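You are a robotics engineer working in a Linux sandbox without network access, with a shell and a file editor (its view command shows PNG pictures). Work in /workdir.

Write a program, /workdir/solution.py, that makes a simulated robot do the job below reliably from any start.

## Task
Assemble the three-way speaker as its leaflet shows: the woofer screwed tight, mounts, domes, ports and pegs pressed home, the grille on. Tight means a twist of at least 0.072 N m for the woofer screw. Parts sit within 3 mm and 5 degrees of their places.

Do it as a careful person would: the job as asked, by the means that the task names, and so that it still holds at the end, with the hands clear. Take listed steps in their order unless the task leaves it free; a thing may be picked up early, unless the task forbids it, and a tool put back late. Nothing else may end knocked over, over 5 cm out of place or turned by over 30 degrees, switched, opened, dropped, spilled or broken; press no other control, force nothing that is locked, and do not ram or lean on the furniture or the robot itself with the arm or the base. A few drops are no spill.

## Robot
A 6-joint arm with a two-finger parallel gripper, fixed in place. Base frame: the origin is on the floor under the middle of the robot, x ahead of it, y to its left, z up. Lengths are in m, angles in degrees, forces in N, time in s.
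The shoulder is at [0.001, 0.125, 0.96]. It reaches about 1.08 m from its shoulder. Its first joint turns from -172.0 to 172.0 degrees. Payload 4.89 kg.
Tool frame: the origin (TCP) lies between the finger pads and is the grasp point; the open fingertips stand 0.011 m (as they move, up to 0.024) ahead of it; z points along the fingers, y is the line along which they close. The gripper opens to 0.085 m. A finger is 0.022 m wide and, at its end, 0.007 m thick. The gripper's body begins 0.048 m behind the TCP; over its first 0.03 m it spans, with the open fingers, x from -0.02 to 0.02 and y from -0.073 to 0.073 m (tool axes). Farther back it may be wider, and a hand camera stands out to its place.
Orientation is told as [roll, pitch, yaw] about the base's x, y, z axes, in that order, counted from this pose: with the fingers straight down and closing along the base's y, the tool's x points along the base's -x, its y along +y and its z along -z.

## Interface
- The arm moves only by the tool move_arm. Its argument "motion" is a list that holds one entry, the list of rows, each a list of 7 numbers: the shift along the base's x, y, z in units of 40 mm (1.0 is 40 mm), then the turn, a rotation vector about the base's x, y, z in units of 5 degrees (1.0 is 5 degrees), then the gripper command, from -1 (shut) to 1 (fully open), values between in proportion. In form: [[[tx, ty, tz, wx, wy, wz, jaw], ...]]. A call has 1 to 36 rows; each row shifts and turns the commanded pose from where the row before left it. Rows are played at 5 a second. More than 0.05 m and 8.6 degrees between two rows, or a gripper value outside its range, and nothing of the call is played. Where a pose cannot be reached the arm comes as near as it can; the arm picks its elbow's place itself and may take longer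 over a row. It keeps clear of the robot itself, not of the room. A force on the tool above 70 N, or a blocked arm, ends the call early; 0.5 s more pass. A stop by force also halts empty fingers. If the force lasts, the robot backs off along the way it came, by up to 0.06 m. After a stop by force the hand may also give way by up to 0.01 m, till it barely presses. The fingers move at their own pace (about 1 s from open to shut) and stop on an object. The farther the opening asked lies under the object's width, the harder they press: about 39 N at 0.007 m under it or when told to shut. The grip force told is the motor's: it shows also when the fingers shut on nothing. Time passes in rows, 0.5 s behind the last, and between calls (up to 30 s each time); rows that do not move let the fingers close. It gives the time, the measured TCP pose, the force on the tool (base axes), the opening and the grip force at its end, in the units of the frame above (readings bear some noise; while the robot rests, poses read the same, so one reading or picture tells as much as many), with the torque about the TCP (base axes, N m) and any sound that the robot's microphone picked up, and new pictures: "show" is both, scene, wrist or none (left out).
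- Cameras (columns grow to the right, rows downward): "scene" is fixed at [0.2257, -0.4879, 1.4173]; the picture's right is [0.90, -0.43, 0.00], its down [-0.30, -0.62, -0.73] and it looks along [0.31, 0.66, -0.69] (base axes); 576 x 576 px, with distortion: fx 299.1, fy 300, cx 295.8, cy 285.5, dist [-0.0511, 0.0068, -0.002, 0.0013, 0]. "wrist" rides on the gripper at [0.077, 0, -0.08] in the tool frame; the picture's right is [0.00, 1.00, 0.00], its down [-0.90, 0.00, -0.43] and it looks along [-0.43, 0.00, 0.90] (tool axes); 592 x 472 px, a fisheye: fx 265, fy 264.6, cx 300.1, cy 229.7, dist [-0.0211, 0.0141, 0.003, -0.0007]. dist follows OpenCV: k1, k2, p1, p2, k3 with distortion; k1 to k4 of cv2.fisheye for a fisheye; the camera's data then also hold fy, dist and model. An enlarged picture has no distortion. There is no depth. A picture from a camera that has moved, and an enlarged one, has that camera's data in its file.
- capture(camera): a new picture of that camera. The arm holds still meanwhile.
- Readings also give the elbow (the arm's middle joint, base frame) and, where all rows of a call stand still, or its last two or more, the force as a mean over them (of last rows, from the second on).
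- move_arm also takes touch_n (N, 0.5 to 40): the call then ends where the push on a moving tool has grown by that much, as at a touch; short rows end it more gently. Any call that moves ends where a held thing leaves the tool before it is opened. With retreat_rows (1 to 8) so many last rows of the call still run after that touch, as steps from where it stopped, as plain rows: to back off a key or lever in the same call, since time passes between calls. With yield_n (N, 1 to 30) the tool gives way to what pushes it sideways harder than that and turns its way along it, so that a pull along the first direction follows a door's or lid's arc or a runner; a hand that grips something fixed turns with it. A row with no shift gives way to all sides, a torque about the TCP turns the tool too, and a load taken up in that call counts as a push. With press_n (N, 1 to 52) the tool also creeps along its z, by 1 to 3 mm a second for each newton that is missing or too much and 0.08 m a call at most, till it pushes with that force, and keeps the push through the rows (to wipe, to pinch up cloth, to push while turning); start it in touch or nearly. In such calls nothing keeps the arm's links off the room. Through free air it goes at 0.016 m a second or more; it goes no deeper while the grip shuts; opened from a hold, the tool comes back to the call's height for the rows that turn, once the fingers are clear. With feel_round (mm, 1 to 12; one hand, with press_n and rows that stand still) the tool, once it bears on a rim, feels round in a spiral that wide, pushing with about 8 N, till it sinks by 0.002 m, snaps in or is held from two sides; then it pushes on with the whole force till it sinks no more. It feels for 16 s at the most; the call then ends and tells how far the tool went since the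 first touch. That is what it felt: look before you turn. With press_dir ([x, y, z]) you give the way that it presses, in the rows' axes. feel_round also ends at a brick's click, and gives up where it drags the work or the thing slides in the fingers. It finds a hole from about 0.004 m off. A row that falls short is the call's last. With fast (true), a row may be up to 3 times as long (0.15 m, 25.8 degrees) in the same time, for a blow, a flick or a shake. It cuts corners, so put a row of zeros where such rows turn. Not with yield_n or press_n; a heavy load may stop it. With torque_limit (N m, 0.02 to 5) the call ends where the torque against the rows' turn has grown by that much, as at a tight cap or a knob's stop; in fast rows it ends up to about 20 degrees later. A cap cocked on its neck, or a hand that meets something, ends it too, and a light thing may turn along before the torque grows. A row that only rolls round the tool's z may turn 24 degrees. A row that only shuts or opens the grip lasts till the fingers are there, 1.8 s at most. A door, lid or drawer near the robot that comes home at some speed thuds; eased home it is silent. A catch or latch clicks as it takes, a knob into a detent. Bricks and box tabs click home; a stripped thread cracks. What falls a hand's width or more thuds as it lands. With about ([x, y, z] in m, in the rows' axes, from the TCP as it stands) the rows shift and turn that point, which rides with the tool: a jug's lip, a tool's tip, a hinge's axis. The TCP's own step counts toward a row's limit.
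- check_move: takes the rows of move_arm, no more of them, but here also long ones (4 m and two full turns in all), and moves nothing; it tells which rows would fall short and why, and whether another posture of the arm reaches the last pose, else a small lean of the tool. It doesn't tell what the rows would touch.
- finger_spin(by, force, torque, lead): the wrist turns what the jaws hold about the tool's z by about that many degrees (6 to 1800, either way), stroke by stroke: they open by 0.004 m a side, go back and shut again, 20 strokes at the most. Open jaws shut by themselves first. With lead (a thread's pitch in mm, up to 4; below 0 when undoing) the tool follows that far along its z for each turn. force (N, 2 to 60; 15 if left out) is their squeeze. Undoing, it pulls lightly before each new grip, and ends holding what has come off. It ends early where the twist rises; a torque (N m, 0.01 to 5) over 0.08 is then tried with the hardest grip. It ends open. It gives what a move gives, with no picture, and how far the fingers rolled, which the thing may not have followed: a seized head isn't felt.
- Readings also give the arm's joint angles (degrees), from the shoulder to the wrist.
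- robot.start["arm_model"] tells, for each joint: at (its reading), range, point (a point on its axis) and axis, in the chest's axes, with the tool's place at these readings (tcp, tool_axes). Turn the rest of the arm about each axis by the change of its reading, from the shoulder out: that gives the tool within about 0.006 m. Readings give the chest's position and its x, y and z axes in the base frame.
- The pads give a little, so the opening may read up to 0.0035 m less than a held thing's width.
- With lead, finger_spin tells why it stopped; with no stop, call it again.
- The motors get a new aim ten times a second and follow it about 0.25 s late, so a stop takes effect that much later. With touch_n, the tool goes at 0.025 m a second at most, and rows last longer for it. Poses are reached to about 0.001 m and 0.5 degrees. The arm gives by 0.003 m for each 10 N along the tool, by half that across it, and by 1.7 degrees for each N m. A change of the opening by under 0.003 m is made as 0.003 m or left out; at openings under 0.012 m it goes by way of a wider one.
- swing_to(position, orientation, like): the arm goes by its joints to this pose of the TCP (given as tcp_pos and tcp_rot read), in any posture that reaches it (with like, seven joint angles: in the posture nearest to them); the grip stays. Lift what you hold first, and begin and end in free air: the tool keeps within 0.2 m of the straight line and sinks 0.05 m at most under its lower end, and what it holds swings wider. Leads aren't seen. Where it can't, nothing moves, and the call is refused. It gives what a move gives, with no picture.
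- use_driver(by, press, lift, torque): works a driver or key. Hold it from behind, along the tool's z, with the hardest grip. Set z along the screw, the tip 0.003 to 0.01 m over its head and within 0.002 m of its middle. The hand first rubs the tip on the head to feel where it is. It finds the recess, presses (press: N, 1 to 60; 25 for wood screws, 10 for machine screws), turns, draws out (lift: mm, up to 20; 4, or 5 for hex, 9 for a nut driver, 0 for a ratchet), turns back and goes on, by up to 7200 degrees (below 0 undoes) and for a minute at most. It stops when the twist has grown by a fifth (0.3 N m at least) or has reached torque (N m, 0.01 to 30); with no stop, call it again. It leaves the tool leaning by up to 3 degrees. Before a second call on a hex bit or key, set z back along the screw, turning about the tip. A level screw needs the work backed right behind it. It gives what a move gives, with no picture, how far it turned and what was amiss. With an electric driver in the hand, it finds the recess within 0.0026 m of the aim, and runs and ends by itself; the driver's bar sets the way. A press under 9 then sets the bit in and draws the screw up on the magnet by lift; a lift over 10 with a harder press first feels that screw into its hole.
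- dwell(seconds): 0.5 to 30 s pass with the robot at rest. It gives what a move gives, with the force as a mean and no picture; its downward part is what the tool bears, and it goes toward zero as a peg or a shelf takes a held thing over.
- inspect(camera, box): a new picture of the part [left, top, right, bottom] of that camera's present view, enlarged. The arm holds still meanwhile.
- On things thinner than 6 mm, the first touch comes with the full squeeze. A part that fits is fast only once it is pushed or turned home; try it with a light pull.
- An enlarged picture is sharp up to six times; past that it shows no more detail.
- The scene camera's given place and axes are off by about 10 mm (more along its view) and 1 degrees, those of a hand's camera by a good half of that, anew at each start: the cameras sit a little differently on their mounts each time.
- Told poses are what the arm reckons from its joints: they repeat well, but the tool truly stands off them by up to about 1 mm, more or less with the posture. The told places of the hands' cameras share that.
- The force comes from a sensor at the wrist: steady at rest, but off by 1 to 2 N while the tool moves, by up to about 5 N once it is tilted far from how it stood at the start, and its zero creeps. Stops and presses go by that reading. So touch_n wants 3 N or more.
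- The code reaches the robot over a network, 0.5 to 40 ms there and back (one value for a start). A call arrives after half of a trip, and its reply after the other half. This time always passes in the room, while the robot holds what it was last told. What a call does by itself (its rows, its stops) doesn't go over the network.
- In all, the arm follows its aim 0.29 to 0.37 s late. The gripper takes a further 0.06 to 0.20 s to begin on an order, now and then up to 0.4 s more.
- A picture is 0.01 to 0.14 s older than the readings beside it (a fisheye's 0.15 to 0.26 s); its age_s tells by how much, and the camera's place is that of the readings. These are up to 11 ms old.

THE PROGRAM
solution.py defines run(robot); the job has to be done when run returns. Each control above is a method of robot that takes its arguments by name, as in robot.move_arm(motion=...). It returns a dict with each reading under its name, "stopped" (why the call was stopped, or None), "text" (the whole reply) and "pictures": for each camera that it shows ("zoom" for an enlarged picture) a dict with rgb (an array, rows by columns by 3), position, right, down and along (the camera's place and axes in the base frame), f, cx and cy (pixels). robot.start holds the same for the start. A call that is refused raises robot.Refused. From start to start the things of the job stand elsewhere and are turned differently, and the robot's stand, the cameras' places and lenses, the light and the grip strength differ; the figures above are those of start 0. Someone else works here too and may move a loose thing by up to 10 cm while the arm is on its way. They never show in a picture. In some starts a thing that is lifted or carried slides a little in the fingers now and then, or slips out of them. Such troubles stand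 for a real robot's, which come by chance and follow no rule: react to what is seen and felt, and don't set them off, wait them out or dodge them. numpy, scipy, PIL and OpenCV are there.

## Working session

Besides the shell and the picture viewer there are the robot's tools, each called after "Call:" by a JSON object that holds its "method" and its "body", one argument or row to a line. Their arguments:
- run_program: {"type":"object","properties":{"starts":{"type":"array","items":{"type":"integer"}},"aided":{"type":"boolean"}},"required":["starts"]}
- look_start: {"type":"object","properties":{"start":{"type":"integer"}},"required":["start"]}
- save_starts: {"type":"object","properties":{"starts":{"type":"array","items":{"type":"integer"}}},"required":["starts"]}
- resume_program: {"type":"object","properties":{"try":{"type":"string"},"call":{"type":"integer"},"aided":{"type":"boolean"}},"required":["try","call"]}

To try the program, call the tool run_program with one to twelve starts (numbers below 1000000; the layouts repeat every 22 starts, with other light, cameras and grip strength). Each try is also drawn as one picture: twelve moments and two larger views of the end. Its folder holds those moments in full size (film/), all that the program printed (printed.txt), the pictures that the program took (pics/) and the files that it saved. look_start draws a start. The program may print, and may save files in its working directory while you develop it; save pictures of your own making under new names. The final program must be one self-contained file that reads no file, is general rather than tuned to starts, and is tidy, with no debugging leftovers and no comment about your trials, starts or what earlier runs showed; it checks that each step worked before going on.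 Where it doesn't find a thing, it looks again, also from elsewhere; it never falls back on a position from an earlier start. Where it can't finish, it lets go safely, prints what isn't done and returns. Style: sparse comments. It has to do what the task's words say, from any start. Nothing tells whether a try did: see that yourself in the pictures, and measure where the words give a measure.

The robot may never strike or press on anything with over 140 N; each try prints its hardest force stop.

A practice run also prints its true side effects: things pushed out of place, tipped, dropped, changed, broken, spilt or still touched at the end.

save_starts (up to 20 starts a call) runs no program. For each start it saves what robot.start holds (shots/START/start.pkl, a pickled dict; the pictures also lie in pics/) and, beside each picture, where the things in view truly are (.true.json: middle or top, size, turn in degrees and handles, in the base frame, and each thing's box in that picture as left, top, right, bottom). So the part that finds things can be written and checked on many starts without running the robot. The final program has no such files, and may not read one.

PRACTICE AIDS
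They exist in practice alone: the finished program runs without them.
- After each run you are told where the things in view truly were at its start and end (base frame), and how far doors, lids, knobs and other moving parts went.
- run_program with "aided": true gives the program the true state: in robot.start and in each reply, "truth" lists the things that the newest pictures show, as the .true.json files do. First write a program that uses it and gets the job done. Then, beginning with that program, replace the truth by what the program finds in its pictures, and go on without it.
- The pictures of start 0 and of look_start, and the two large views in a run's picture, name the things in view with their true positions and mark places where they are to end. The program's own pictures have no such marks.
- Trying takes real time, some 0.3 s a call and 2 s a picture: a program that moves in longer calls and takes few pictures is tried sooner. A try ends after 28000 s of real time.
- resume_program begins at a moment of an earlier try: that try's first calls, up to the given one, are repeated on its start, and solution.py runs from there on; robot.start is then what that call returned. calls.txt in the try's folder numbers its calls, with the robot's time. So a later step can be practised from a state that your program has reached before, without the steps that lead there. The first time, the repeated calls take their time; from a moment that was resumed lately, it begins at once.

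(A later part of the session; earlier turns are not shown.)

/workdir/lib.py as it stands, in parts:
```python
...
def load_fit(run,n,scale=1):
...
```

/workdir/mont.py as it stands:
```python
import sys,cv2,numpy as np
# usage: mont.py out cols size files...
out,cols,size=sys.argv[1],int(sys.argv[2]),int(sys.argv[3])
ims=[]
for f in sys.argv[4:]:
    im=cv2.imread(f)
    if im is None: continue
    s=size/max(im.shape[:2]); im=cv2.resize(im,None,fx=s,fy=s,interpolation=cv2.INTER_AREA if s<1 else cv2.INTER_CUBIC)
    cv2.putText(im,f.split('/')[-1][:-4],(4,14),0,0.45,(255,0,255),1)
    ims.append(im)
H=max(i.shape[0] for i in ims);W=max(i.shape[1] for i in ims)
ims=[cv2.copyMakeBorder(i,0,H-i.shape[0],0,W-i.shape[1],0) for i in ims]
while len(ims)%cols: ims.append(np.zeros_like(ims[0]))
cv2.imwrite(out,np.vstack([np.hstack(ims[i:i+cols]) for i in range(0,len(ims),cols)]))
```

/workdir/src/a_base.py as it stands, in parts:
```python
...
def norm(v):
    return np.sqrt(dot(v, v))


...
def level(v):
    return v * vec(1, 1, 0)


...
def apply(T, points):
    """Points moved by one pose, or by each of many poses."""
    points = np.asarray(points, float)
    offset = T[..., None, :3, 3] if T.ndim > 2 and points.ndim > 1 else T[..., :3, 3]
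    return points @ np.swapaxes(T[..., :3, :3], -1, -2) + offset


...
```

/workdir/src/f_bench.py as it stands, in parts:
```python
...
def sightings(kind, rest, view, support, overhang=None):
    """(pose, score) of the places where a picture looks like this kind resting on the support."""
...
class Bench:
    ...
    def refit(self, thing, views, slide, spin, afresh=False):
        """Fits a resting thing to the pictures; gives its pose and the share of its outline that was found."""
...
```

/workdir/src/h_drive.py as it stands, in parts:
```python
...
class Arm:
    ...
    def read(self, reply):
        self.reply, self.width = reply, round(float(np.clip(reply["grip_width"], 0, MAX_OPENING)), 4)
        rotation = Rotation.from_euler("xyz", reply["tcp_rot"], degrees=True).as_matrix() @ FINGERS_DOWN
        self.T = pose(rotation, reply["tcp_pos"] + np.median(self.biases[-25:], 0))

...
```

Call:
{"method": "run_program", "body": {
  "starts": [33,56,35,37,40,41]
}}

```text
start 33: the program ran to its end; ended at 1400 s after 747 calls; force stops 0; side effects: none; picture: runs/038_start33/film.png
truly, at the start (base frame, m): three-way cabinet middle [0.591, 0.479, 0.758], turned -37.0 degrees; square woofer middle [0.863, 0.382, 0.753], turned 64.0 degrees; slatted grille middle [0.368, 0.715, 0.725], turned -32.0 degrees; midrange mount middle [0.507, 0.326, 0.74], turned 81.0 degrees; dome midrange middle [0.667, 0.265, 0.739], turned -148.0 degrees; tweeter mount middle [0.317, 0.433, 0.735], turned -175.0 degrees; dome tweeter middle [0.528, 0.175, 0.734], turned 163.0 degrees; bass port middle [0.427, 0.295, 0.736], turned 52.0 degrees; bass port middle [0.666, 0.069, 0.736], turned -95.0 degrees; grille peg middle [0.396, 0.351, 0.727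], turned -160.0 degrees; grille peg middle [0.145, 0.661, 0.727], turned 44.0 degrees; grille peg middle [0.399, 0.807, 0.727], turned -56.0 degrees; grille peg middle [0.507, 0.717, 0.737], turned 45.0 degrees; screw block middle [0.612, 0.202, 0.73], turned -45.0 degrees; electric cross screwdriver middle [0.818, 0.162, 0.879], turned 30.0 degrees; cross screwdriver middle [0.89, 0.205, 0.821], turned 30.0 degrees
truly, at the end (base frame, m): three-way cabinet middle [0.588, 0.475, 0.758], turned -37.0 degrees; square woofer middle [0.539, 0.514, 0.785], turned 53.0 degrees; slatted grille middle [0.588, 0.475, 0.831], turned -37.0 degrees; midrange mount middle [0.608, 0.461, 0.782], turned 74.0 degrees; dome midrange middle [0.608, 0.461, 0.795], turned -125.0 degrees; tweeter mount middle [0.668, 0.415, 0.787], turned 163.0 degrees; dome tweeter middle [0.668, 0.415, 0.8], turned -176.0 degrees; bass port middle [0.613, 0.395, 0.778], turned 140.0 degrees; bass port middle [0.672, 0.473, 0.778], turned -129.0 degrees; grille peg middle [0.649, 0.346, 0.812], turned 173.0 degrees; leaflet middle [0.718, 0.733, 0.853], turned -46.0 degrees; screw block middle [0.612, 0.202, 0.73], turned -45.0 degrees; electric cross screwdriver middle [0.818, 0.162, 0.879], turned 30.0 degrees; way bar (green end pushed in: it drives in; red: o middle [0.82, 0.158, 0.828], slid to 0.005 (shut -0.005, open 0.005)
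truly, parts that move: way bar (green end pushed in: it drives in; red: o slides from -5 (shut) to 5 (open) mm: 5 at the start, 5 to 5 on the way, 5 at the end; electric cross screwdriver shaft turns from 0 (shut) to 360 (open) degrees: 0 at the start, 0 to 0 on the way, 0 at the end
the screw slid in the fingers; trying again
the screw was not gripped; trying again
the screw is not where it was; trying again
the screw is not tight; trying again
the peg is not where it was; trying again
The speaker is assembled.

start 56: the program ran to its end; ended at 984 s after 527 calls; force stops 0; side effects: none; picture: runs/038_start56/film.png
truly, at the start (base frame, m): three-way cabinet middle [0.696, 0.428, 0.758], turned 56.0 degrees; square woofer middle [0.92, 0.297, 0.753], turned -128.0 degrees; slatted grille middle [0.543, 0.674, 0.725], turned -47.0 degrees; woofer screw middle [0.552, 0.229, 0.723], turned -41.0 degrees; woofer screw middle [0.615, 0.228, 0.723], turned 125.0 degrees; midrange mount middle [0.451, 0.335, 0.74], turned 141.0 degrees; dome midrange middle [0.76, 0.25, 0.739], turned -2.0 degrees; tweeter mount middle [0.513, 0.285, 0.735], turned 78.0 degrees; dome tweeter middle [0.833, 0.067, 0.734], turned 117.0 degrees; bass port middle [0.733, 0.158, 0.736], turned 127.0 degrees; bass port middle [0.69, 0.025, 0.736], turned -92.0 degrees; grille peg middle [0.226, 0.506, 0.727], turned 100.0 degrees; grille peg middle [0.441, 0.516, 0.727], turned -141.0 degrees; grille peg middle [0.527, 0.738, 0.737], turned -9.0 degrees; grille peg middle [0.355, 0.369, 0.727], turned -128.0 degrees; screw block middle [0.718, 0.096, 0.73], turned -45.0 degrees
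truly, at the end (base frame, m): three-way cabinet middle [0.696, 0.428, 0.758], turned 56.0 degrees; square woofer middle [0.661, 0.377, 0.785], turned -124.0 degrees; slatted grille middle [0.543, 0.674, 0.725], turned -47.0 degrees; woofer screw middle [0.689, 0.394, 0.801], turned -18.0 degrees; midrange mount middle [0.451, 0.335, 0.74], turned 141.0 degrees; dome midrange middle [0.76, 0.25, 0.739], turned -2.0 degrees; tweeter mount middle [0.513, 0.285, 0.735], turned 78.0 degrees; dome tweeter middle [0.833, 0.067, 0.734], turned 117.0 degrees; bass port middle [0.733, 0.158, 0.736], turned 127.0 degrees; bass port middle [0.69, 0.025, 0.736], turned -92.0 degrees; grille peg middle [0.226, 0.506, 0.727], turned 100.0 degrees; grille peg middle [0.441, 0.516, 0.727], turned -141.0 degrees; grille peg middle [0.527, 0.738, 0.737], turned -9.0 degrees; grille peg middle [0.355, 0.369, 0.727], turned -128.0 degrees; leaflet middle [0.893, 0.611, 0.853], turned -45.0 degrees; electric cross screwdriver middle [1.002, 0.157, 0.879], turned 49.0 degrees
truly, parts that move: way bar (green end pushed in: it drives in; red: o slides from -5 (shut) to 5 (open) mm: 5 at the start, 5 to 5 on the way, 5 at the end
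stopped in row 3: the held thing left the tool; trying again
the screw does not lie still; trying again
the screw is not tight; trying again
the screw is not tight; trying again
the screw is not tight; trying again
the screw is not tight; trying again
the screw is not tight; trying again
the screw is not tight; trying again
the screw is not tight; trying again
the screw is not tight; trying again
the screw is not tight; trying again
the screw is not tight; trying again
the screw is not tight; trying again
the screw is not tight
Not done: screw 4 tight, midrange mount home, tweeter mount home, midrange dome home, tweeter dome home, port 1 home, port 2 home, peg 1 home, peg 2 home, peg 3 home, peg 4 home, grille home

start 35: the program ran to its end; ended at 1350 s after 707 calls; force stops 0; side effects: none; picture: runs/038_start35/film.png
truly, at the start (base frame, m): three-way cabinet middle [0.672, 0.389, 0.758], turned -45.0 degrees; square woofer middle [0.915, 0.255, 0.753], turned 6.0 degrees; slatted grille middle [0.454, 0.671, 0.725], turned -53.0 degrees; midrange mount middle [0.459, 0.34, 0.74], turned 164.0 degrees; dome midrange middle [0.832, 0.183, 0.739], turned 44.0 degrees; tweeter mount middle [0.728, 0.513, 0.735], turned 135.0 degrees; dome tweeter middle [0.63, 0.101, 0.734], turned -32.0 degrees; bass port middle [0.566, 0.277, 0.736], turned -69.0 degrees; bass port middle [0.664, 0.051, 0.736], turned -129.0 degrees; grille peg middle [0.309, 0.656, 0.727], turned -169.0 degrees; grille peg middle [0.541, 0.662, 0.736], turned -109.0 degrees; grille peg middle [0.584, 0.589, 0.736], turned -50.0 degrees; grille peg middle [0.513, 0.6, 0.736], turned -119.0 degrees; peg block middle [0.354, 0.467, 0.73], turned -45.0 degrees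; black terminal nut middle [0.205, 0.742, 0.73], turned -45.0 degrees; red terminal nut middle [0.156, 0.792, 0.73], turned -45.0 degrees
truly, at the end (base frame, m): three-way cabinet middle [0.672, 0.388, 0.758], turned -45.0 degrees; square woofer middle [0.628, 0.432, 0.785], turned 45.0 degrees; slatted grille middle [0.672, 0.388, 0.831], turned -45.0 degrees; midrange mount middle [0.689, 0.371, 0.782], turned 134.0 degrees; dome midrange middle [0.689, 0.371, 0.795], turned 77.0 degrees; tweeter mount middle [0.742, 0.318, 0.787], turned 120.0 degrees; dome tweeter middle [0.742, 0.318, 0.8], turned -16.0 degrees; bass port middle [0.685, 0.305, 0.778], turned -152.0 degrees; bass port middle [0.754, 0.375, 0.778], turned -74.0 degrees; grille peg middle [0.629, 0.524, 0.812], turned 177.0 degrees; grille peg middle [0.807, 0.346, 0.812], turned -92.0 degrees; grille peg middle [0.536, 0.431, 0.812], turned 165.0 degrees; leaflet middle [0.892, 0.543, 0.853], turned -44.0 degrees; screw block middle [0.718, 0.095, 0.73], turned -45.0 degrees; electric cross screwdriver middle [0.966, 0.085, 0.879], turned 61.0 degrees
truly, parts that move: electric cross screwdriver shaft turns from 0 (shut) to 360 (open) degrees: 0 at the start, 0 to 0 on the way, 0 at the end; way bar (green end pushed in: it drives in; red: o slides from -5 (shut) to 5 (open) mm: 5 at the start, 5 to 5 on the way, 5 at the end
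the screw does not lie still; trying again
the midrange dome is not where it was; trying again
stopped in row 5: the held thing left the tool; trying again
The speaker is assembled.

start 37: the program ran to its end; ended at 1285 s after 660 calls; force stops 0; side effects: none; picture: runs/038_start37/film.png
truly, at the start (base frame, m): three-way cabinet middle [0.672, 0.389, 0.758], turned -45.0 degrees; square woofer middle [0.915, 0.314, 0.753], turned 67.0 degrees; slatted grille middle [0.46, 0.661, 0.725], turned -35.0 degrees; midrange mount middle [0.386, 0.383, 0.74], turned -10.0 degrees; dome midrange middle [0.623, 0.239, 0.739], turned 23.0 degrees; tweeter mount middle [0.514, 0.313, 0.735], turned 15.0 degrees; dome tweeter middle [0.885, 0.033, 0.734], turned -116.0 degrees; bass port middle [0.737, 0.175, 0.736], turned 138.0 degrees; bass port middle [0.845, 0.132, 0.736], turned -12.0 degrees; grille peg middle [0.518, 0.738, 0.73], turned 55.0 degrees; grille peg middle [0.472, 0.62, 0.727], turned 56.0 degrees; grille peg middle [0.258, 0.616, 0.727], turned -125.0 degrees; grille peg middle [0.539, 0.542, 0.737], turned 111.0 degrees; peg block middle [0.323, 0.529, 0.73], turned -68.0 degrees
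truly, at the end (base frame, m): three-way cabinet middle [0.674, 0.386, 0.758], turned -45.0 degrees; square woofer middle [0.63, 0.43, 0.785], turned 45.0 degrees; slatted grille middle [0.674, 0.387, 0.831], turned -45.0 degrees; midrange mount middle [0.691, 0.369, 0.782], turned -41.0 degrees; dome midrange middle [0.691, 0.369, 0.795], turned 24.0 degrees; tweeter mount middle [0.744, 0.315, 0.787], turned 16.0 degrees; dome tweeter middle [0.744, 0.315, 0.8], turned -99.0 degrees; bass port middle [0.687, 0.303, 0.778], turned 138.0 degrees; bass port middle [0.756, 0.373, 0.778], turned -58.0 degrees; grille peg middle [0.538, 0.429, 0.812], turned 119.0 degrees; grille peg middle [0.716, 0.25, 0.812], turned 103.0 degrees; grille peg middle [0.632, 0.522, 0.812], turned 165.0 degrees; leaflet middle [0.858, 0.635, 0.853], turned -42.0 degrees; electric cross screwdriver middle [0.989, 0.179, 0.879], turned 45.0 degrees; screw block middle [0.718, 0.096, 0.73], turned -45.0 degrees; way bar (green end pushed in: it drives in; red: o middle [0.993, 0.176, 0.828], slid to 0.005 (shut -0.005, open 0.005)
truly, parts that move: way bar (green end pushed in: it drives in; red: o slides from -5 (shut) to 5 (open) mm: 5 at the start, 5 to 5 on the way, 5 at the end
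The speaker is assembled.

start 40: the program ran to its end; ended at 1358 s after 677 calls; force stops 0; side effects: none; picture: runs/038_start40/film.png
truly, at the start (base frame, m): three-way cabinet middle [0.778, 0.354, 0.758], turned -45.0 degrees; square woofer middle [1.041, 0.283, 0.753], turned -26.0 degrees; slatted grille middle [0.555, 0.576, 0.725], turned -45.0 degrees; midrange mount middle [0.56, 0.312, 0.74], turned 79.0 degrees; dome midrange middle [0.797, -0.013, 0.739], turned -123.0 degrees; dome tweeter middle [0.921, 0.169, 0.734], turned -87.0 degrees; bass port middle [0.735, 0.195, 0.736], turned 66.0 degrees; bass port middle [0.664, 0.162, 0.736], turned 41.0 degrees; grille peg middle [0.577, 0.403, 0.727], turned -31.0 degrees; grille peg middle [0.645, 0.263, 0.727], turned 34.0 degrees; peg block middle [0.46, 0.431, 0.73], turned -45.0 degrees
truly, at the end (base frame, m): three-way cabinet middle [0.774, 0.354, 0.758], turned -45.0 degrees; square woofer middle [0.73, 0.398, 0.785], turned -46.0 degrees; slatted grille middle [0.774, 0.354, 0.831], turned -45.0 degrees; midrange mount middle [0.791, 0.337, 0.782], turned 63.0 degrees; dome midrange middle [0.791, 0.337, 0.795], turned -93.0 degrees; tweeter mount middle [0.845, 0.283, 0.787], turned -146.0 degrees; dome tweeter middle [0.845, 0.283, 0.8], turned -73.0 degrees; bass port middle [0.787, 0.271, 0.778], turned 121.0 degrees; bass port middle [0.857, 0.34, 0.778], turned 137.0 degrees; grille peg middle [0.816, 0.218, 0.812], turned -165.0 degrees; leaflet middle [1.0, 0.575, 0.853], turned -45.0 degrees; screw block middle [0.824, 0.06, 0.73], turned -45.0 degrees; peg block middle [0.46, 0.431, 0.73], turned -45.0 degrees
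truly, parts that move: way bar (green end pushed in: it drives in; red: o slides from -5 (shut) to 5 (open) mm: 5 at the start, 5 to 5 on the way, 5 at the end; electric cross screwdriver shaft turns from 0 (shut) to 360 (open) degrees: 0 at the start, 0 to 0 on the way, 0 at the end
the screw was not gripped; trying again
the screw is not where it was; trying again
stopped in row 4: the held thing left the tool; trying again
stopped in row 17: the held thing left the tool; trying again
The speaker is assembled.

start 41: the program ran to its end; ended at 1283 s after 648 calls; force stops 0; side effects: none; picture: runs/038_start41/film.png
truly, at the start (base frame, m): three-way cabinet middle [0.363, 0.648, 0.758], turned 2.0 degrees; square woofer middle [0.598, 0.721, 0.753], turned 19.0 degrees; slatted grille middle [0.011, 0.739, 0.725], turned 23.0 degrees; midrange mount middle [0.206, 0.413, 0.74], turned -84.0 degrees; dome midrange middle [0.765, 0.522, 0.739], turned -132.0 degrees; tweeter mount middle [0.156, 0.565, 0.735], turned 90.0 degrees; dome tweeter middle [0.325, 0.468, 0.734], turned 98.0 degrees; bass port middle [0.494, 0.788, 0.736], turned -44.0 degrees; bass port middle [0.644, 0.587, 0.736], turned -165.0 degrees; grille peg middle [0.144, 0.689, 0.73], turned -75.0 degrees; grille peg middle [0.052, 0.805, 0.737], turned -91.0 degrees; grille peg middle [0.238, 0.789, 0.727], turned -124.0 degrees; grille peg middle [-0.005, 0.748, 0.737], turned -97.0 degrees; peg block middle [0.07, 0.48, 0.73], turned 0.0 degrees; black terminal nut middle [-0.23, 0.57, 0.73], turned 0.0 degrees; red terminal nut middle [-0.238, 0.645, 0.73], turned 0.0 degrees
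truly, at the end (base frame, m): three-way cabinet middle [0.366, 0.646, 0.758], turned 2.0 degrees; square woofer middle [0.304, 0.644, 0.785], turned 1.0 degrees; slatted grille middle [0.366, 0.645, 0.831], turned 2.0 degrees; midrange mount middle [0.39, 0.646, 0.782], turned -82.0 degrees; dome midrange middle [0.39, 0.646, 0.795], turned -101.0 degrees; tweeter mount middle [0.466, 0.649, 0.787], turned 77.0 degrees; dome tweeter middle [0.466, 0.649, 0.8], turned 99.0 degrees; bass port middle [0.432, 0.697, 0.778], turned -103.0 degrees; bass port middle [0.435, 0.599, 0.778], turned 167.0 degrees; grille peg middle [0.494, 0.583, 0.812], turned -179.0 degrees; grille peg middle [0.49, 0.715, 0.812], turned -149.0 degrees; screw block middle [0.59, 0.475, 0.73], turned 0.0 degrees; electric cross screwdriver middle [0.747, 0.64, 0.879], turned 68.0 degrees; leaflet middle [0.461, 0.958, 0.853], turned -2.0 degrees
truly, parts that move: way bar (green end pushed in: it drives in; red: o slides from -5 (shut) to 5 (open) mm: 5 at the start, 5 to 5 on the way, 5 at the end
The speaker is assembled.
```

```bash
cd /workdir; awk '/===== screw 4 tight/{p=1} p' runs/038_start56/log.txt | grep -v "register\|torque_limit" | cut -c1-165 | sed 's/  */ /g' | head -50; grep -A22 "===== *screw 4 set" runs/038_start56/log.txt | grep -v register | cut -c1-150 | sed 's/  */ /g'
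```

```text
 674.7 1258 ===== screw 4 tight
 677.7 1262 #55 sight screw q 0.49 d [-0.03 0.54 -3.38] rot [-1.3 -0.27 -0. ] rise -0.56 astray 0.55 tilt [0.59 0.57]
 677.7 1262 tighten: sweep 337.5 lean 0
 682.5 1270 move {'touch_n': 4} | stopped in row 9: touch | F [-1.7, -0.2, 0.8] err [-0.3 0.2 5.37]
 682.5 1270 floor [-0.3 0.2 0.37] [-1.7, -0.2, 0.8]
 688.8 1283 stroke 337 of 338 0.07 None 0.0097 clear 0.8 M [0.0, -0.12, 0.01] F [-0.9, 0.0, -0.2] None
 698.9 1294 stroke 337 of 338 0.07 None 0 clear 1 M [-0.05, -0.19, 0.01] F [-1.4, 0.3, 0.5] None
 709.4 1302 stroke 36 of 36 0.08 None 0 clear 0.5 M [-0.03, -0.14, 0.01] F [-1.0, 0.2, -0.1] None
 711.5 1306 #57 sight screw q 0.55 d [ 0.25 -0.17 -7.1 ] rot [0.15 0.28 0. ] rise -5.1 astray 0.37 tilt [ 0.03 -0.32]
 711.5 1306 TROUBLE the screw is not tight
 714.6 1311 #59 sight screw q 0.53 d [ 0.02 -0.32 0.24] rot [ 0.31 -0.14 -0. ] rise -4.86 astray 0.64 tilt [-0.3 -0.37]
 714.6 1311 tighten: sweep 337.5 lean 0
 719.3 1317 move {'touch_n': 4} | stopped in row 8: touch | F [-1.1, 0.7, 0.5] err [ 0.35 -0.15 5.16]
 719.3 1317 floor [ 0.35 -0.15 0.16] [-1.1, 0.7, 0.5]
 724.4 1325 stroke 338 of 338 0.07 None 0 clear 1.2 M [-0.05, -0.08, 0.0] F [-0.6, 0.2, 0.3] None
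 733.3 1332 stroke 36 of 36 0.08 None 0 clear 0.4 M [-0.1, -0.17, 0.0] F [-1.3, 0.5, 0.1] None
 735.7 1336 #61 sight screw q 0.57 d [ 0.36 -0.14 -6.79] rot [0.15 0.54 0. ] rise -4.79 astray 0.49 tilt [ 0.17 -0.53]
 735.7 1336 TROUBLE the screw is not tight
 738.6 1340 #63 sight screw q 0.67 d [-0.01 -0.21 0.08] rot [ 0.03 0.03 -0. ] rise -4.71 astray 0.6 tilt [ 0.17 -0.58]
 738.6 1341 tighten: sweep 337.5 lean 0
 743.5 1349 move {'touch_n': 4} | stopped in row 9: touch | F [-1.1, 0.3, 0.3] err [-0.4 -0.27 5.02]
 743.5 1349 floor [-0.4 -0.27 0.02] [-1.1, 0.3, 0.3]
 748.6 1356 stroke 338 of 338 0.07 None 0 clear 1.4 M [0.07, -0.14, 0.01] F [-1.0, -0.5, -0.3] None
 756.7 1362 stroke 36 of 36 0.08 None 0 clear 0.7 M [-0.02, -0.15, 0.02] F [-1.1, 0.0, -0.4] None
 759.1 1367 #65 sight screw q 0.55 d [ 0.29 0.09 -6.9 ] rot [-0.18 0.15 -0. ] rise -4.9 astray 0.34 tilt [ 0.23 -0.02]
 759.1 1367 TROUBLE the screw is not tight
 762.0 1373 #67 sight screw q 0.53 d [ 0.12 -0.53 0.42] rot [ 0.96 0.42 -0. ] rise -4.47 astray 0.78 tilt [-0.33 -0.91]
 762.0 1373 tighten: sweep 337.5 lean 0
 766.6 1377 move {'touch_n': 4} | stopped in row 8: touch | F [-1.2, 0.2, 0.1] err [ 0.13 -0.06 5.1 ]
 766.6 1377 floor [ 0.13 -0.06 0.1 ] [-1.2, 0.2, 0.1]
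 771.8 1383 stroke 337 of 338 0.07 None 0 clear 0.9 M [-0.02, -0.09, 0.02] F [-0.6, 0.1, 0.1] None
 782.0 1391 stroke 36 of 36 0.08 None 0 clear 0.8 M [-0.05, -0.12, 0.0] F [-0.9, 0.3, 0.0] None
 784.4 1396 #69 sight screw q 0.62 d [ 0.02 -0.56 -6.69] rot [ 0.69 -0.17 0. ] rise -4.69 astray 0.68 tilt [-0.67 -0.25]
 784.4 1396 TROUBLE the screw is not tight
 787.3 1403 #71 sight screw q 0.5 d [ 0.03 -0.22 0.25] rot [-0.07 -0.33 -0. ] rise -4.43 astray 0.89 tilt [-0.79 0.07]
 787.3 1404 tighten: sweep 337.5 lean 0
 792.1 1411 move {'touch_n': 4} | stopped in row 8: touch | F [-1.0, 0.1, 0.3] err [-0.16 -0.45 5.08]
 792.1 1411 floor [-0.16 -0.45 0.08] [-1.0, 0.1, 0.3]
 797.2 1418 stroke 338 of 338 0.07 None 0 clear 1.1 M [-0.03, -0.16, 0.01] F [-1.2, 0.2, -0.7] None
 807.7 1427 stroke 36 of 36 0.08 None 0 clear 0.8 M [-0.14, -0.17, 0.01] F [-1.2, 0.7, -0.8] None
 810.0 1431 #73 sight screw q 0.57 d [ 0.27 -0.12 -7.12] rot [0.08 0.31 0. ] rise -5.12 astray 0.36 tilt [ 0.11 -0.3 ]
 810.0 1431 TROUBLE the screw is not tight
 813.0 1435 #75 sight screw q 0.53 d [ 0.02 -0.41 0.31] rot [-0.07 0. -0. ] rise -4.81 astray 0.64 tilt [ 0.17 -0.27]
 813.0 1435 tighten: sweep 337.5 lean 0
 817.7 1443 move {'touch_n': 4} | stopped in row 8: touch | F [-1.1, 0.0, -0.2] err [0.13 0.05 5.03]
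 817.7 1443 floor [0.13 0.05 0.03] [-1.1, 0.0, -0.2]
 822.9 1449 stroke 338 of 338 0.07 None 0 clear 1.3 M [0.02, -0.17, 0.01] F [-1.3, -0.1, -0.7] None
 831.8 1455 stroke 36 of 36 0.08 None 0 clear 0.5 M [0.0, -0.15, 0.0] F [-1.1, -0.1, -0.2] None
 834.1 1460 #77 sight screw q 0.57 d [ 0.37 0.09 -6.72] rot [-0.22 0.36 -0. ] rise -4.72 astray 0.45 tilt [ 0.38 -0.18]
 834.1 1460 TROUBLE the screw is not tight
 306.1 630 ===== screw 4 set in
 306.1 631 plan screw direct False cost 0.31/3.02 grasp 0.25 w 9/20 lean 0>0 r 0.77>0.59 z 723.6
 310.2 635 #33 examine screw q 0.44 d [1.93 0.75 0. ] rot [ -0. -0. 175.28]
 310.2 636 plan screw direct False cost 0.56/3.17 grasp 0.55 w 9/20 lean 0>0 r 0.77>0.59 z 723.6
 313.3 640 #34 examine screw q 0.46 d [ 0.16 -0.2 0. ] rot [ 0. -0. -2.58]
 319.1 645 grip screw width 0.0088 miss [0.14 0.04 0.36] left 0 air 0.1981
 329.0 659 plan screw direct True cost 1.96/2.84 grasp 0.50 w 9/20 lean 67>15 r 0.59>0.76 z 792.1
 336.6 666 #35 examine screw q 0.39 d [-0.15 0.02 0. ] rot [ 0. -0. 1.38]
 342.4 671 grip screw width 0.0088 miss [-0.8 0.07 0.15] left 0 air -0.08429
 349.4 684 #36 regauge screw q 0.43 d [ 0.17 0.2 -0.33] rot [-0.43 -0.4 0. ]
 349.4 684 #37 regauge screw q 0.65 d [-2.1 -1.66 2.68] rot [-3.33 2.95 0.02]
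 349.4 684 #38 regauge screw q 0.68 d [-2.05 -1.58 3.52] rot [ 0.88 -1.71 -0.01]
 352.9 690 insert screw depth 7.218 of 7.5 off [0.05 0.28 0.28] [-0.8, 0.0, -0.3]
 355.3 695 #41 sight screw q 0.55 d [ 0.13 -0.09 -1.68] rot [0.49 0.13 0. ] rise 2.82 astray 0.18 tilt [-0.33 -0.39]
 355.3 695 checkpoint 15 cpu 119 MB 594
 355.3 695 ===== screw 1 tight
 368.4 708 #43 sight screw q 0.76 d [-0.14 0.11 0.07] rot [-0.32 -0.32 0. ] rise 4.52 astray 0.22 tilt [0.52 0.14]
 368.4 708 tighten: sweep 337.5 lean 0
 372.7 713 move {'touch_n': 4} | stopped in row 7: touch | F [-0.9, 0.0, -0.3] err [0.6 0.17 5.15]
 372.7 713 floor [0.6 0.17 0.15] [-0.9, 0.0, -0.3]
```

```bash
cd /workdir; r=runs/038_start56; python3 mont.py v/m.jpg 3 480 $r/f035.jpg $r/f036.jpg $r/f038.jpg $r/f041.jpg $r/f055.jpg $r/f057.jpg
```

```text
(no output)
```

View /workdir/v/m.jpg

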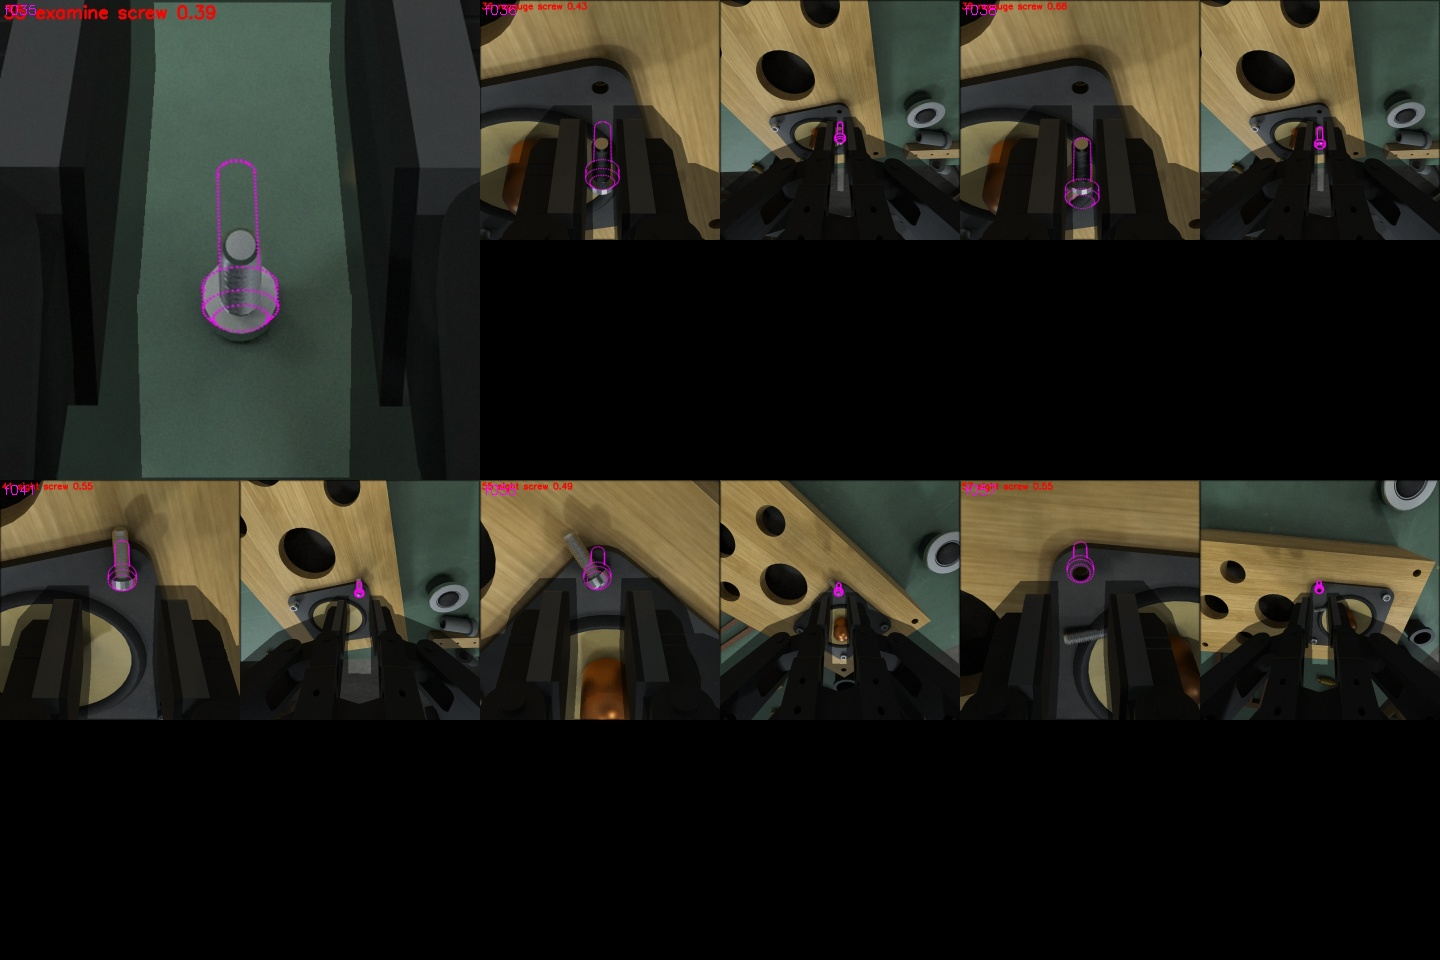

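```bash
cd /workdir; r=runs/038_start56; ./tr 038_start56 "set in" | head -40; python3 mont.py v/m.jpg 4 360 $r/f033.jpg $r/f034.jpg $(grep "examine screw" $r/log.txt | head -12 | sed 's/.*#\([0-9]*\) .*/\1/' | xargs printf "$r/f%03d.jpg\n" | head -10); grep -h "regauge screw" runs/03[5-8]_*/log.txt | sed 's/[][]/ /g' | awk '{d=sqrt($9*$9+$10*$10+$11*$11); if (d>1.5) print FILENAME, $0, d}' | sed 's/  */ /g' | head -30;  grep -h "regauge screw" runs/03[5-8]_*/log.txt | wc -l
```

```text
==  screw 2 set in
 156.8 plan screw direct True cost 2.30/3.20 grasp 1.10 w 9/20 lean 60>22 r 0.74>0.66 z 793.0
 165.5 #14 examine screw q 0.42 d [0.05 1.14 0. ] rot [0. 0. 2.25]
 171.1 grip screw width 0.0088 miss [0.03 0.3 0.54] left 0 air 0.59
 173.6 move {} | stopped in row 3: the held thing left the tool | F [0.5, 1.1, -0.3] err [206.64 -225.14 35.93]
 173.6 TROUBLE stopped in row 3: the held thing left the tool
 178.8 plan screw direct True cost 2.55/4.06 grasp 1.10 w 9/20 lean 52>30 r 0.77>0.66 z 793.0
 189.1 #15 examine screw q 0.38 d [-0.69 0.76 0. ] rot [0. 0. 175.8]
 189.1 plan screw direct False cost 1.68/5.15 grasp 1.45 w 5/16 lean 0>0 r 0.77>0.86 z 723.6
 196.0 #16 examine screw q 0.31 d [0.43 1.34 0. ] rot [0. -0. 178.54]
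 196.0 plan screw direct True cost 2.49/3.99 grasp 1.10 w 9/20 lean 52>30 r 0.77>0.66 z 793.0
 201.5 #17 examine screw q 0.42 d [-0.4 -1.17 0. ] rot [-0. -0. 178.46]
 201.5 TROUBLE the screw does not lie still
 201.5 plan screw direct False cost 0.73/3.62 grasp 0.55 w 9/20 lean 0>0 r 0.55>0.59 z 723.6
 209.0 #18 examine screw q 0.43 d [-0.48 -0.38 0. ] rot [0. -0. 3.39]
 213.4 move {'touch_n': 4} | stopped in row 10: touch | F [-0.4, -0.3, 0.2] err [-0.17 -0.17 1.34]
 214.6 grip screw width 0.0088 miss [0.22 -0.1 0.2 ] left 1.339 air 0.1981
 221.5 move {'touch_n': 4} | stopped in row 9: touch | F [-0.5, -0.2, -0.4] err [0.16 0.28 0.45]
 224.1 plan screw direct True cost 2.46/3.21 grasp 0.50 w 9/20 lean 67>15 r 0.59>0.66 z 793.0
 231.7 #19 examine screw q 0.34 d [-0.3 0.18 0. ] rot [0. -0. -0.1]
 237.4 grip screw width 0.0088 miss [-0.93 -0.03 0.45] left 0 air -0.08429
 245.4 #20 regauge screw q 0.67 d [0.4 -0.21 0.48] rot [-0.05 -0.2 0. ]
 245.4 #21 regauge screw q 0.82 d [0.46 -0.24 0.04] rot [-0.26 -3.47 -0.01]
 248.8 insert screw depth 8.431 of 7.5 off [-0.43 0.33 -0.93] [-0.6, -0.5, -0.9]
 251.2 #24 sight screw q 0.85 d [-0.08 -0.09 0.04] rot [0.19 0.24 0. ] rise 4.54 astray 0.12 tilt [-0.03 -0.31]
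- 341.9 617 #36 regauge screw q 0.71 d -0.85 1.29 2.23 rot 18.19 12.08 0.23 2.71284
- 317.6 534 #27 regauge screw q 0.66 d -0.79 -1.59 0.15 rot -0.06 -0.08 0. 1.78177
- 317.6 534 #28 regauge screw q 0.64 d -0.95 -1.84 0.15 rot -1.63 0.34 0. 2.0762
- 317.6 534 #29 regauge screw q 0.92 d -1.06 -1.91 0.14 rot -9.73 2.5 -0.01 2.1889
- 229.1 467 #22 regauge screw q 0.77 d -0.72 2.2 0.51 rot 13.64 3.87 0.09 2.37034
- 310.9 538 #33 regauge screw q 0.76 d 0.67 2.62 0.64 rot 17.11 -4.64 -0.05 2.77901
- 370.9 600 #45 regauge screw q 0.89 d 0.69 2.94 0.69 rot 21.17 -5.6 0.01 3.09771
- 204.7 471 #18 regauge screw q 0.81 d 0.44 -2.12 -0. rot -9.12 -3.82 0.01 2.16518
- 354.4 672 #34 regauge screw q 0.64 d -0.08 0.61 1.7 rot -0.07 0.03 0. 1.8079
- 354.4 673 #36 regauge screw q 0.69 d 0.03 1.24 0.95 rot 6.45 -0.84 -0.01 1.56237
- 291.5 606 #29 regauge screw q 0.66 d -1.41 0.06 2.36 rot 0.66 20.99 -0.15 2.74978
- 332.8 656 #28 regauge screw q 0.79 d 0.64 -0.25 1.35 rot -0.74 -0.12 0.01 1.51479
- 349.4 684 #37 regauge screw q 0.65 d -2.1 -1.66 2.68 rot -3.33 2.95 0.02 3.78788
- 349.4 684 #38 regauge screw q 0.68 d -2.05 -1.58 3.52 rot 0.88 -1.71 -0.01 4.36913
187
```

View /workdir/v/m.jpg

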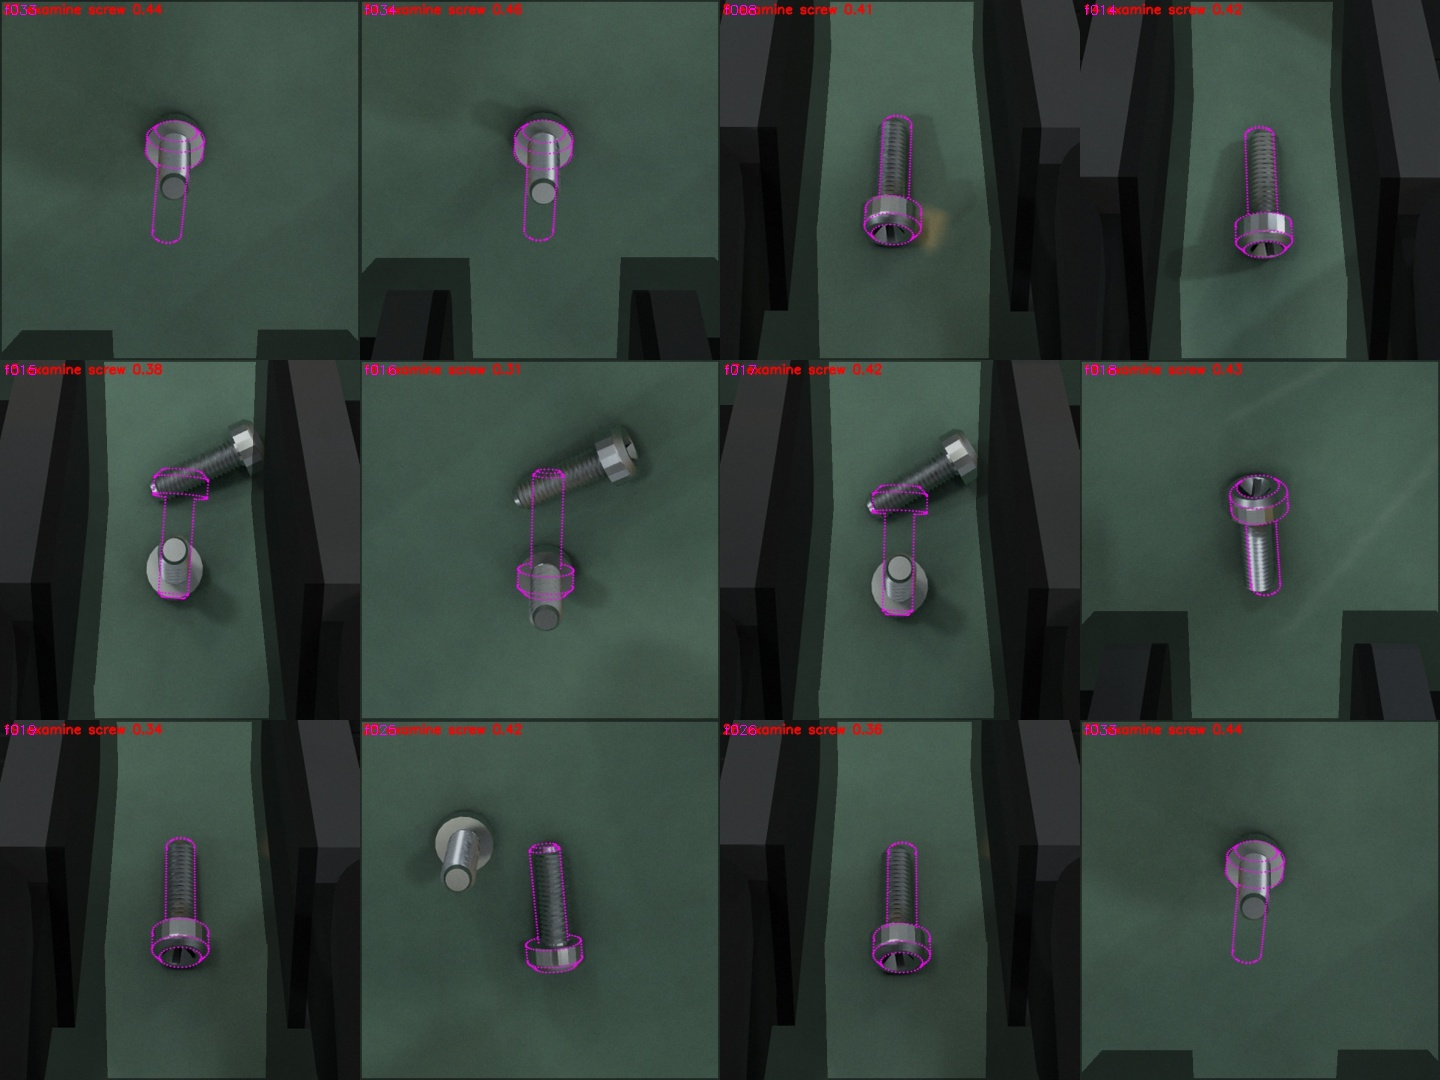

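```bash
cd /workdir; cat > t62.py <<'E'
from lib import *
import re
name=sys.argv[1]
for run in sys.argv[2:]:
  out=[]
  for n in [int(m) for m in re.findall(r'#(\d+) examine '+name,open(f'runs/{run}/log.txt').read())]:
    d,b,t,v=load_fit('runs/'+run,n); r=t.kind.shape.radius; kind=t.kind
    b.things.remove(t); b.things=[x for x in b.things if not (x.kind is kind and norm(x.centre-t.centre)<0.003)]; b.things.append(t)
    T,q=b.refit(t,v,0.002,min(0.08,0.004/r),afresh=True); res=[]
    t0=time.time()
    for rest in range(1,len(kind.rests)):
        best=(0,0)
        seen=sorted(sightings(kind,rest,v[0],b.board_under),key=second,reverse=True)
        c0=t.centre; T0=t.T
        for S,score in [s for s in seen if norm(level(apply(s[0],kind.shape.middle)-c0))<r+0.006][:2]:
            t.T=S; best=max(best,(b.refit(t,v,0.0015,0.08)[1],score))
        t.T=T0; res.append(f'{best[0]:.2f}')
    out.append(f"#{n} {q:.2f}|{'/'.join(res)}")
  print(run,' '.join(out),round(time.time()-t0,1),flush=True)
E
export OMP_NUM_THREADS=1 OPENBLAS_NUM_THREADS=1; (timeout 550 python3 t62.py screw 038_start56 038_start33 038_start35 038_start40 038_start41 038_start37 > o1 2>&1 &  timeout 550 python3 t62.py screw 037_start25 037_start50 037_start29 037_start30 037_start31 037_start32 > o2 2>&1; wait); cat o1 o2
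```

```text
038_start56 #8 0.41|0.00/0.00 #14 0.42|0.00/0.00 #15 0.38|0.21/0.42 #16 0.31|0.29/0.86 #17 0.42|0.06/0.25 #18 0.43|0.24/0.26 #19 0.34|0.00/0.00 #25 0.42|0.27/0.78 #26 0.36|0.00/0.00 #33 0.44|0.27/0.82 #34 0.46|0.23/0.84 #35 0.39|0.00/0.00 0.0
038_start33 #8 0.40|0.00/0.00 #14 0.40|0.14/0.27 #15 0.54|0.00/0.11 #24 0.33|0.22/0.17 #25 0.51|0.00/0.18 #30 0.50|0.29/0.30 #31 0.00|0.00/0.00 #32 0.45|0.14/0.13 #33 0.37|0.00/0.21 0.0
038_start35 #10 0.36|0.00/0.00 #17 0.42|0.30/0.32 #18 0.33|0.00/0.00 #25 0.56|0.22/0.00 #26 0.38|0.00/0.00 #33 0.51|0.31/0.05 #34 0.64|0.10/0.26 #35 0.62|0.00/0.00 #36 0.63|0.20/0.24 #37 0.37|0.00/0.00 0.0
038_start40 #10 0.34|0.24/0.14 #11 0.34|0.00/0.00 #17 0.39|0.22/0.19 #18 0.35|0.16/0.24 #23 0.36|0.26/0.25 #24 0.00|0.00/0.00 #25 0.44|0.27/0.24 #26 0.46|0.26/0.36 #27 0.35|0.16/0.24 #32 0.49|0.27/0.30 #33 0.35|0.00/0.00 0.0
038_start41 #8 0.36|0.00/0.00 #13 0.34|0.21/0.23 #14 0.36|0.00/0.28 #21 0.40|0.27/0.13 #22 0.35|0.00/0.00 #28 0.32|0.19/0.20 #29 0.47|0.00/0.00 0.0
038_start37 #10 0.40|0.00/0.00 #16 0.36|0.24/0.23 #17 0.41|0.12/0.20 #23 0.34|0.28/0.22 #24 0.36|0.00/0.00 #29 0.37|0.20/0.22 #30 0.37|0.18/0.16 0.0
037_start25 #8 0.41|0.25/0.22 #9 0.35|0.23/0.16 #10 0.38|0.14/0.06 #15 0.36|0.22/0.27 #16 0.39|0.22/0.16 #21 0.34|0.19/0.20 #22 0.00|0.00/0.00 #23 0.41|0.19/0.26 #24 0.51|0.16/0.36 #31 0.39|0.28/0.23 #32 0.36|0.23/0.09 0.0
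037_start50 #8 0.44|0.00/0.00 #9 0.37|0.00/0.00 #14 0.34|0.00/0.00 #15 0.40|0.00/0.00 #20 0.41|0.22/0.30 #21 0.36|0.00/0.00 #27 0.35|0.25/0.21 #28 0.39|0.24/0.19 #29 0.50|0.14/0.39 #30 0.50|0.24/0.37 #31 0.44|0.26/0.25 #32 0.36|0.21/0.18 #33 0.49|0.21/0.25 #34 0.55|0.14/0.18 #35 0.40|0.26/0.15 #36 0.38|0.22/0.23 #37 0.39|0.25/0.28 #38 0.40|0.00/0.00 0.0
037_start29 #8 0.46|0.15/0.00 #9 0.38|0.27/0.20 #14 0.37|0.30/0.27 #15 0.34|0.18/0.20 #22 0.33|0.27/0.20 #23 0.40|0.28/0.26 #24 0.36|0.30/0.29 #29 0.29|0.16/0.12 #30 0.39|0.00/0.00 0.0
037_start30 #8 0.35|0.00/0.00 #15 0.32|0.00/0.00 #16 0.34|0.23/0.33 #17 0.34|0.00/0.21 #23 0.35|0.24/0.14 #24 0.41|0.16/0.29 #31 0.50|0.00/0.00 #32 0.42|0.20/0.49 #33 0.06|0.38/0.47 #34 0.47|0.00/0.00 #35 0.34|0.20/0.22 #36 0.39|0.00/0.11 0.1
037_start31 #8 0.37|0.26/0.14 #9 0.36|0.00/0.00 #16 0.46|0.19/0.33 #17 0.33|0.00/0.00 #22 0.31|0.23/0.15 #23 0.38|0.17/0.21 #30 0.36|0.25/0.19 #31 0.37|0.13/0.10 0.1
037_start32 #8 0.40|0.19/0.17 #9 0.49|0.00/0.00 #15 0.35|0.19/0.26 #16 0.44|0.00/0.00 #21 0.26|0.10/0.17 #22 0.40|0.18/0.18 #23 0.35|0.14/0.22 #24 0.44|0.00/0.00 #29 0.31|0.23/0.14 #30 0.46|0.00/0.00 0.0
```

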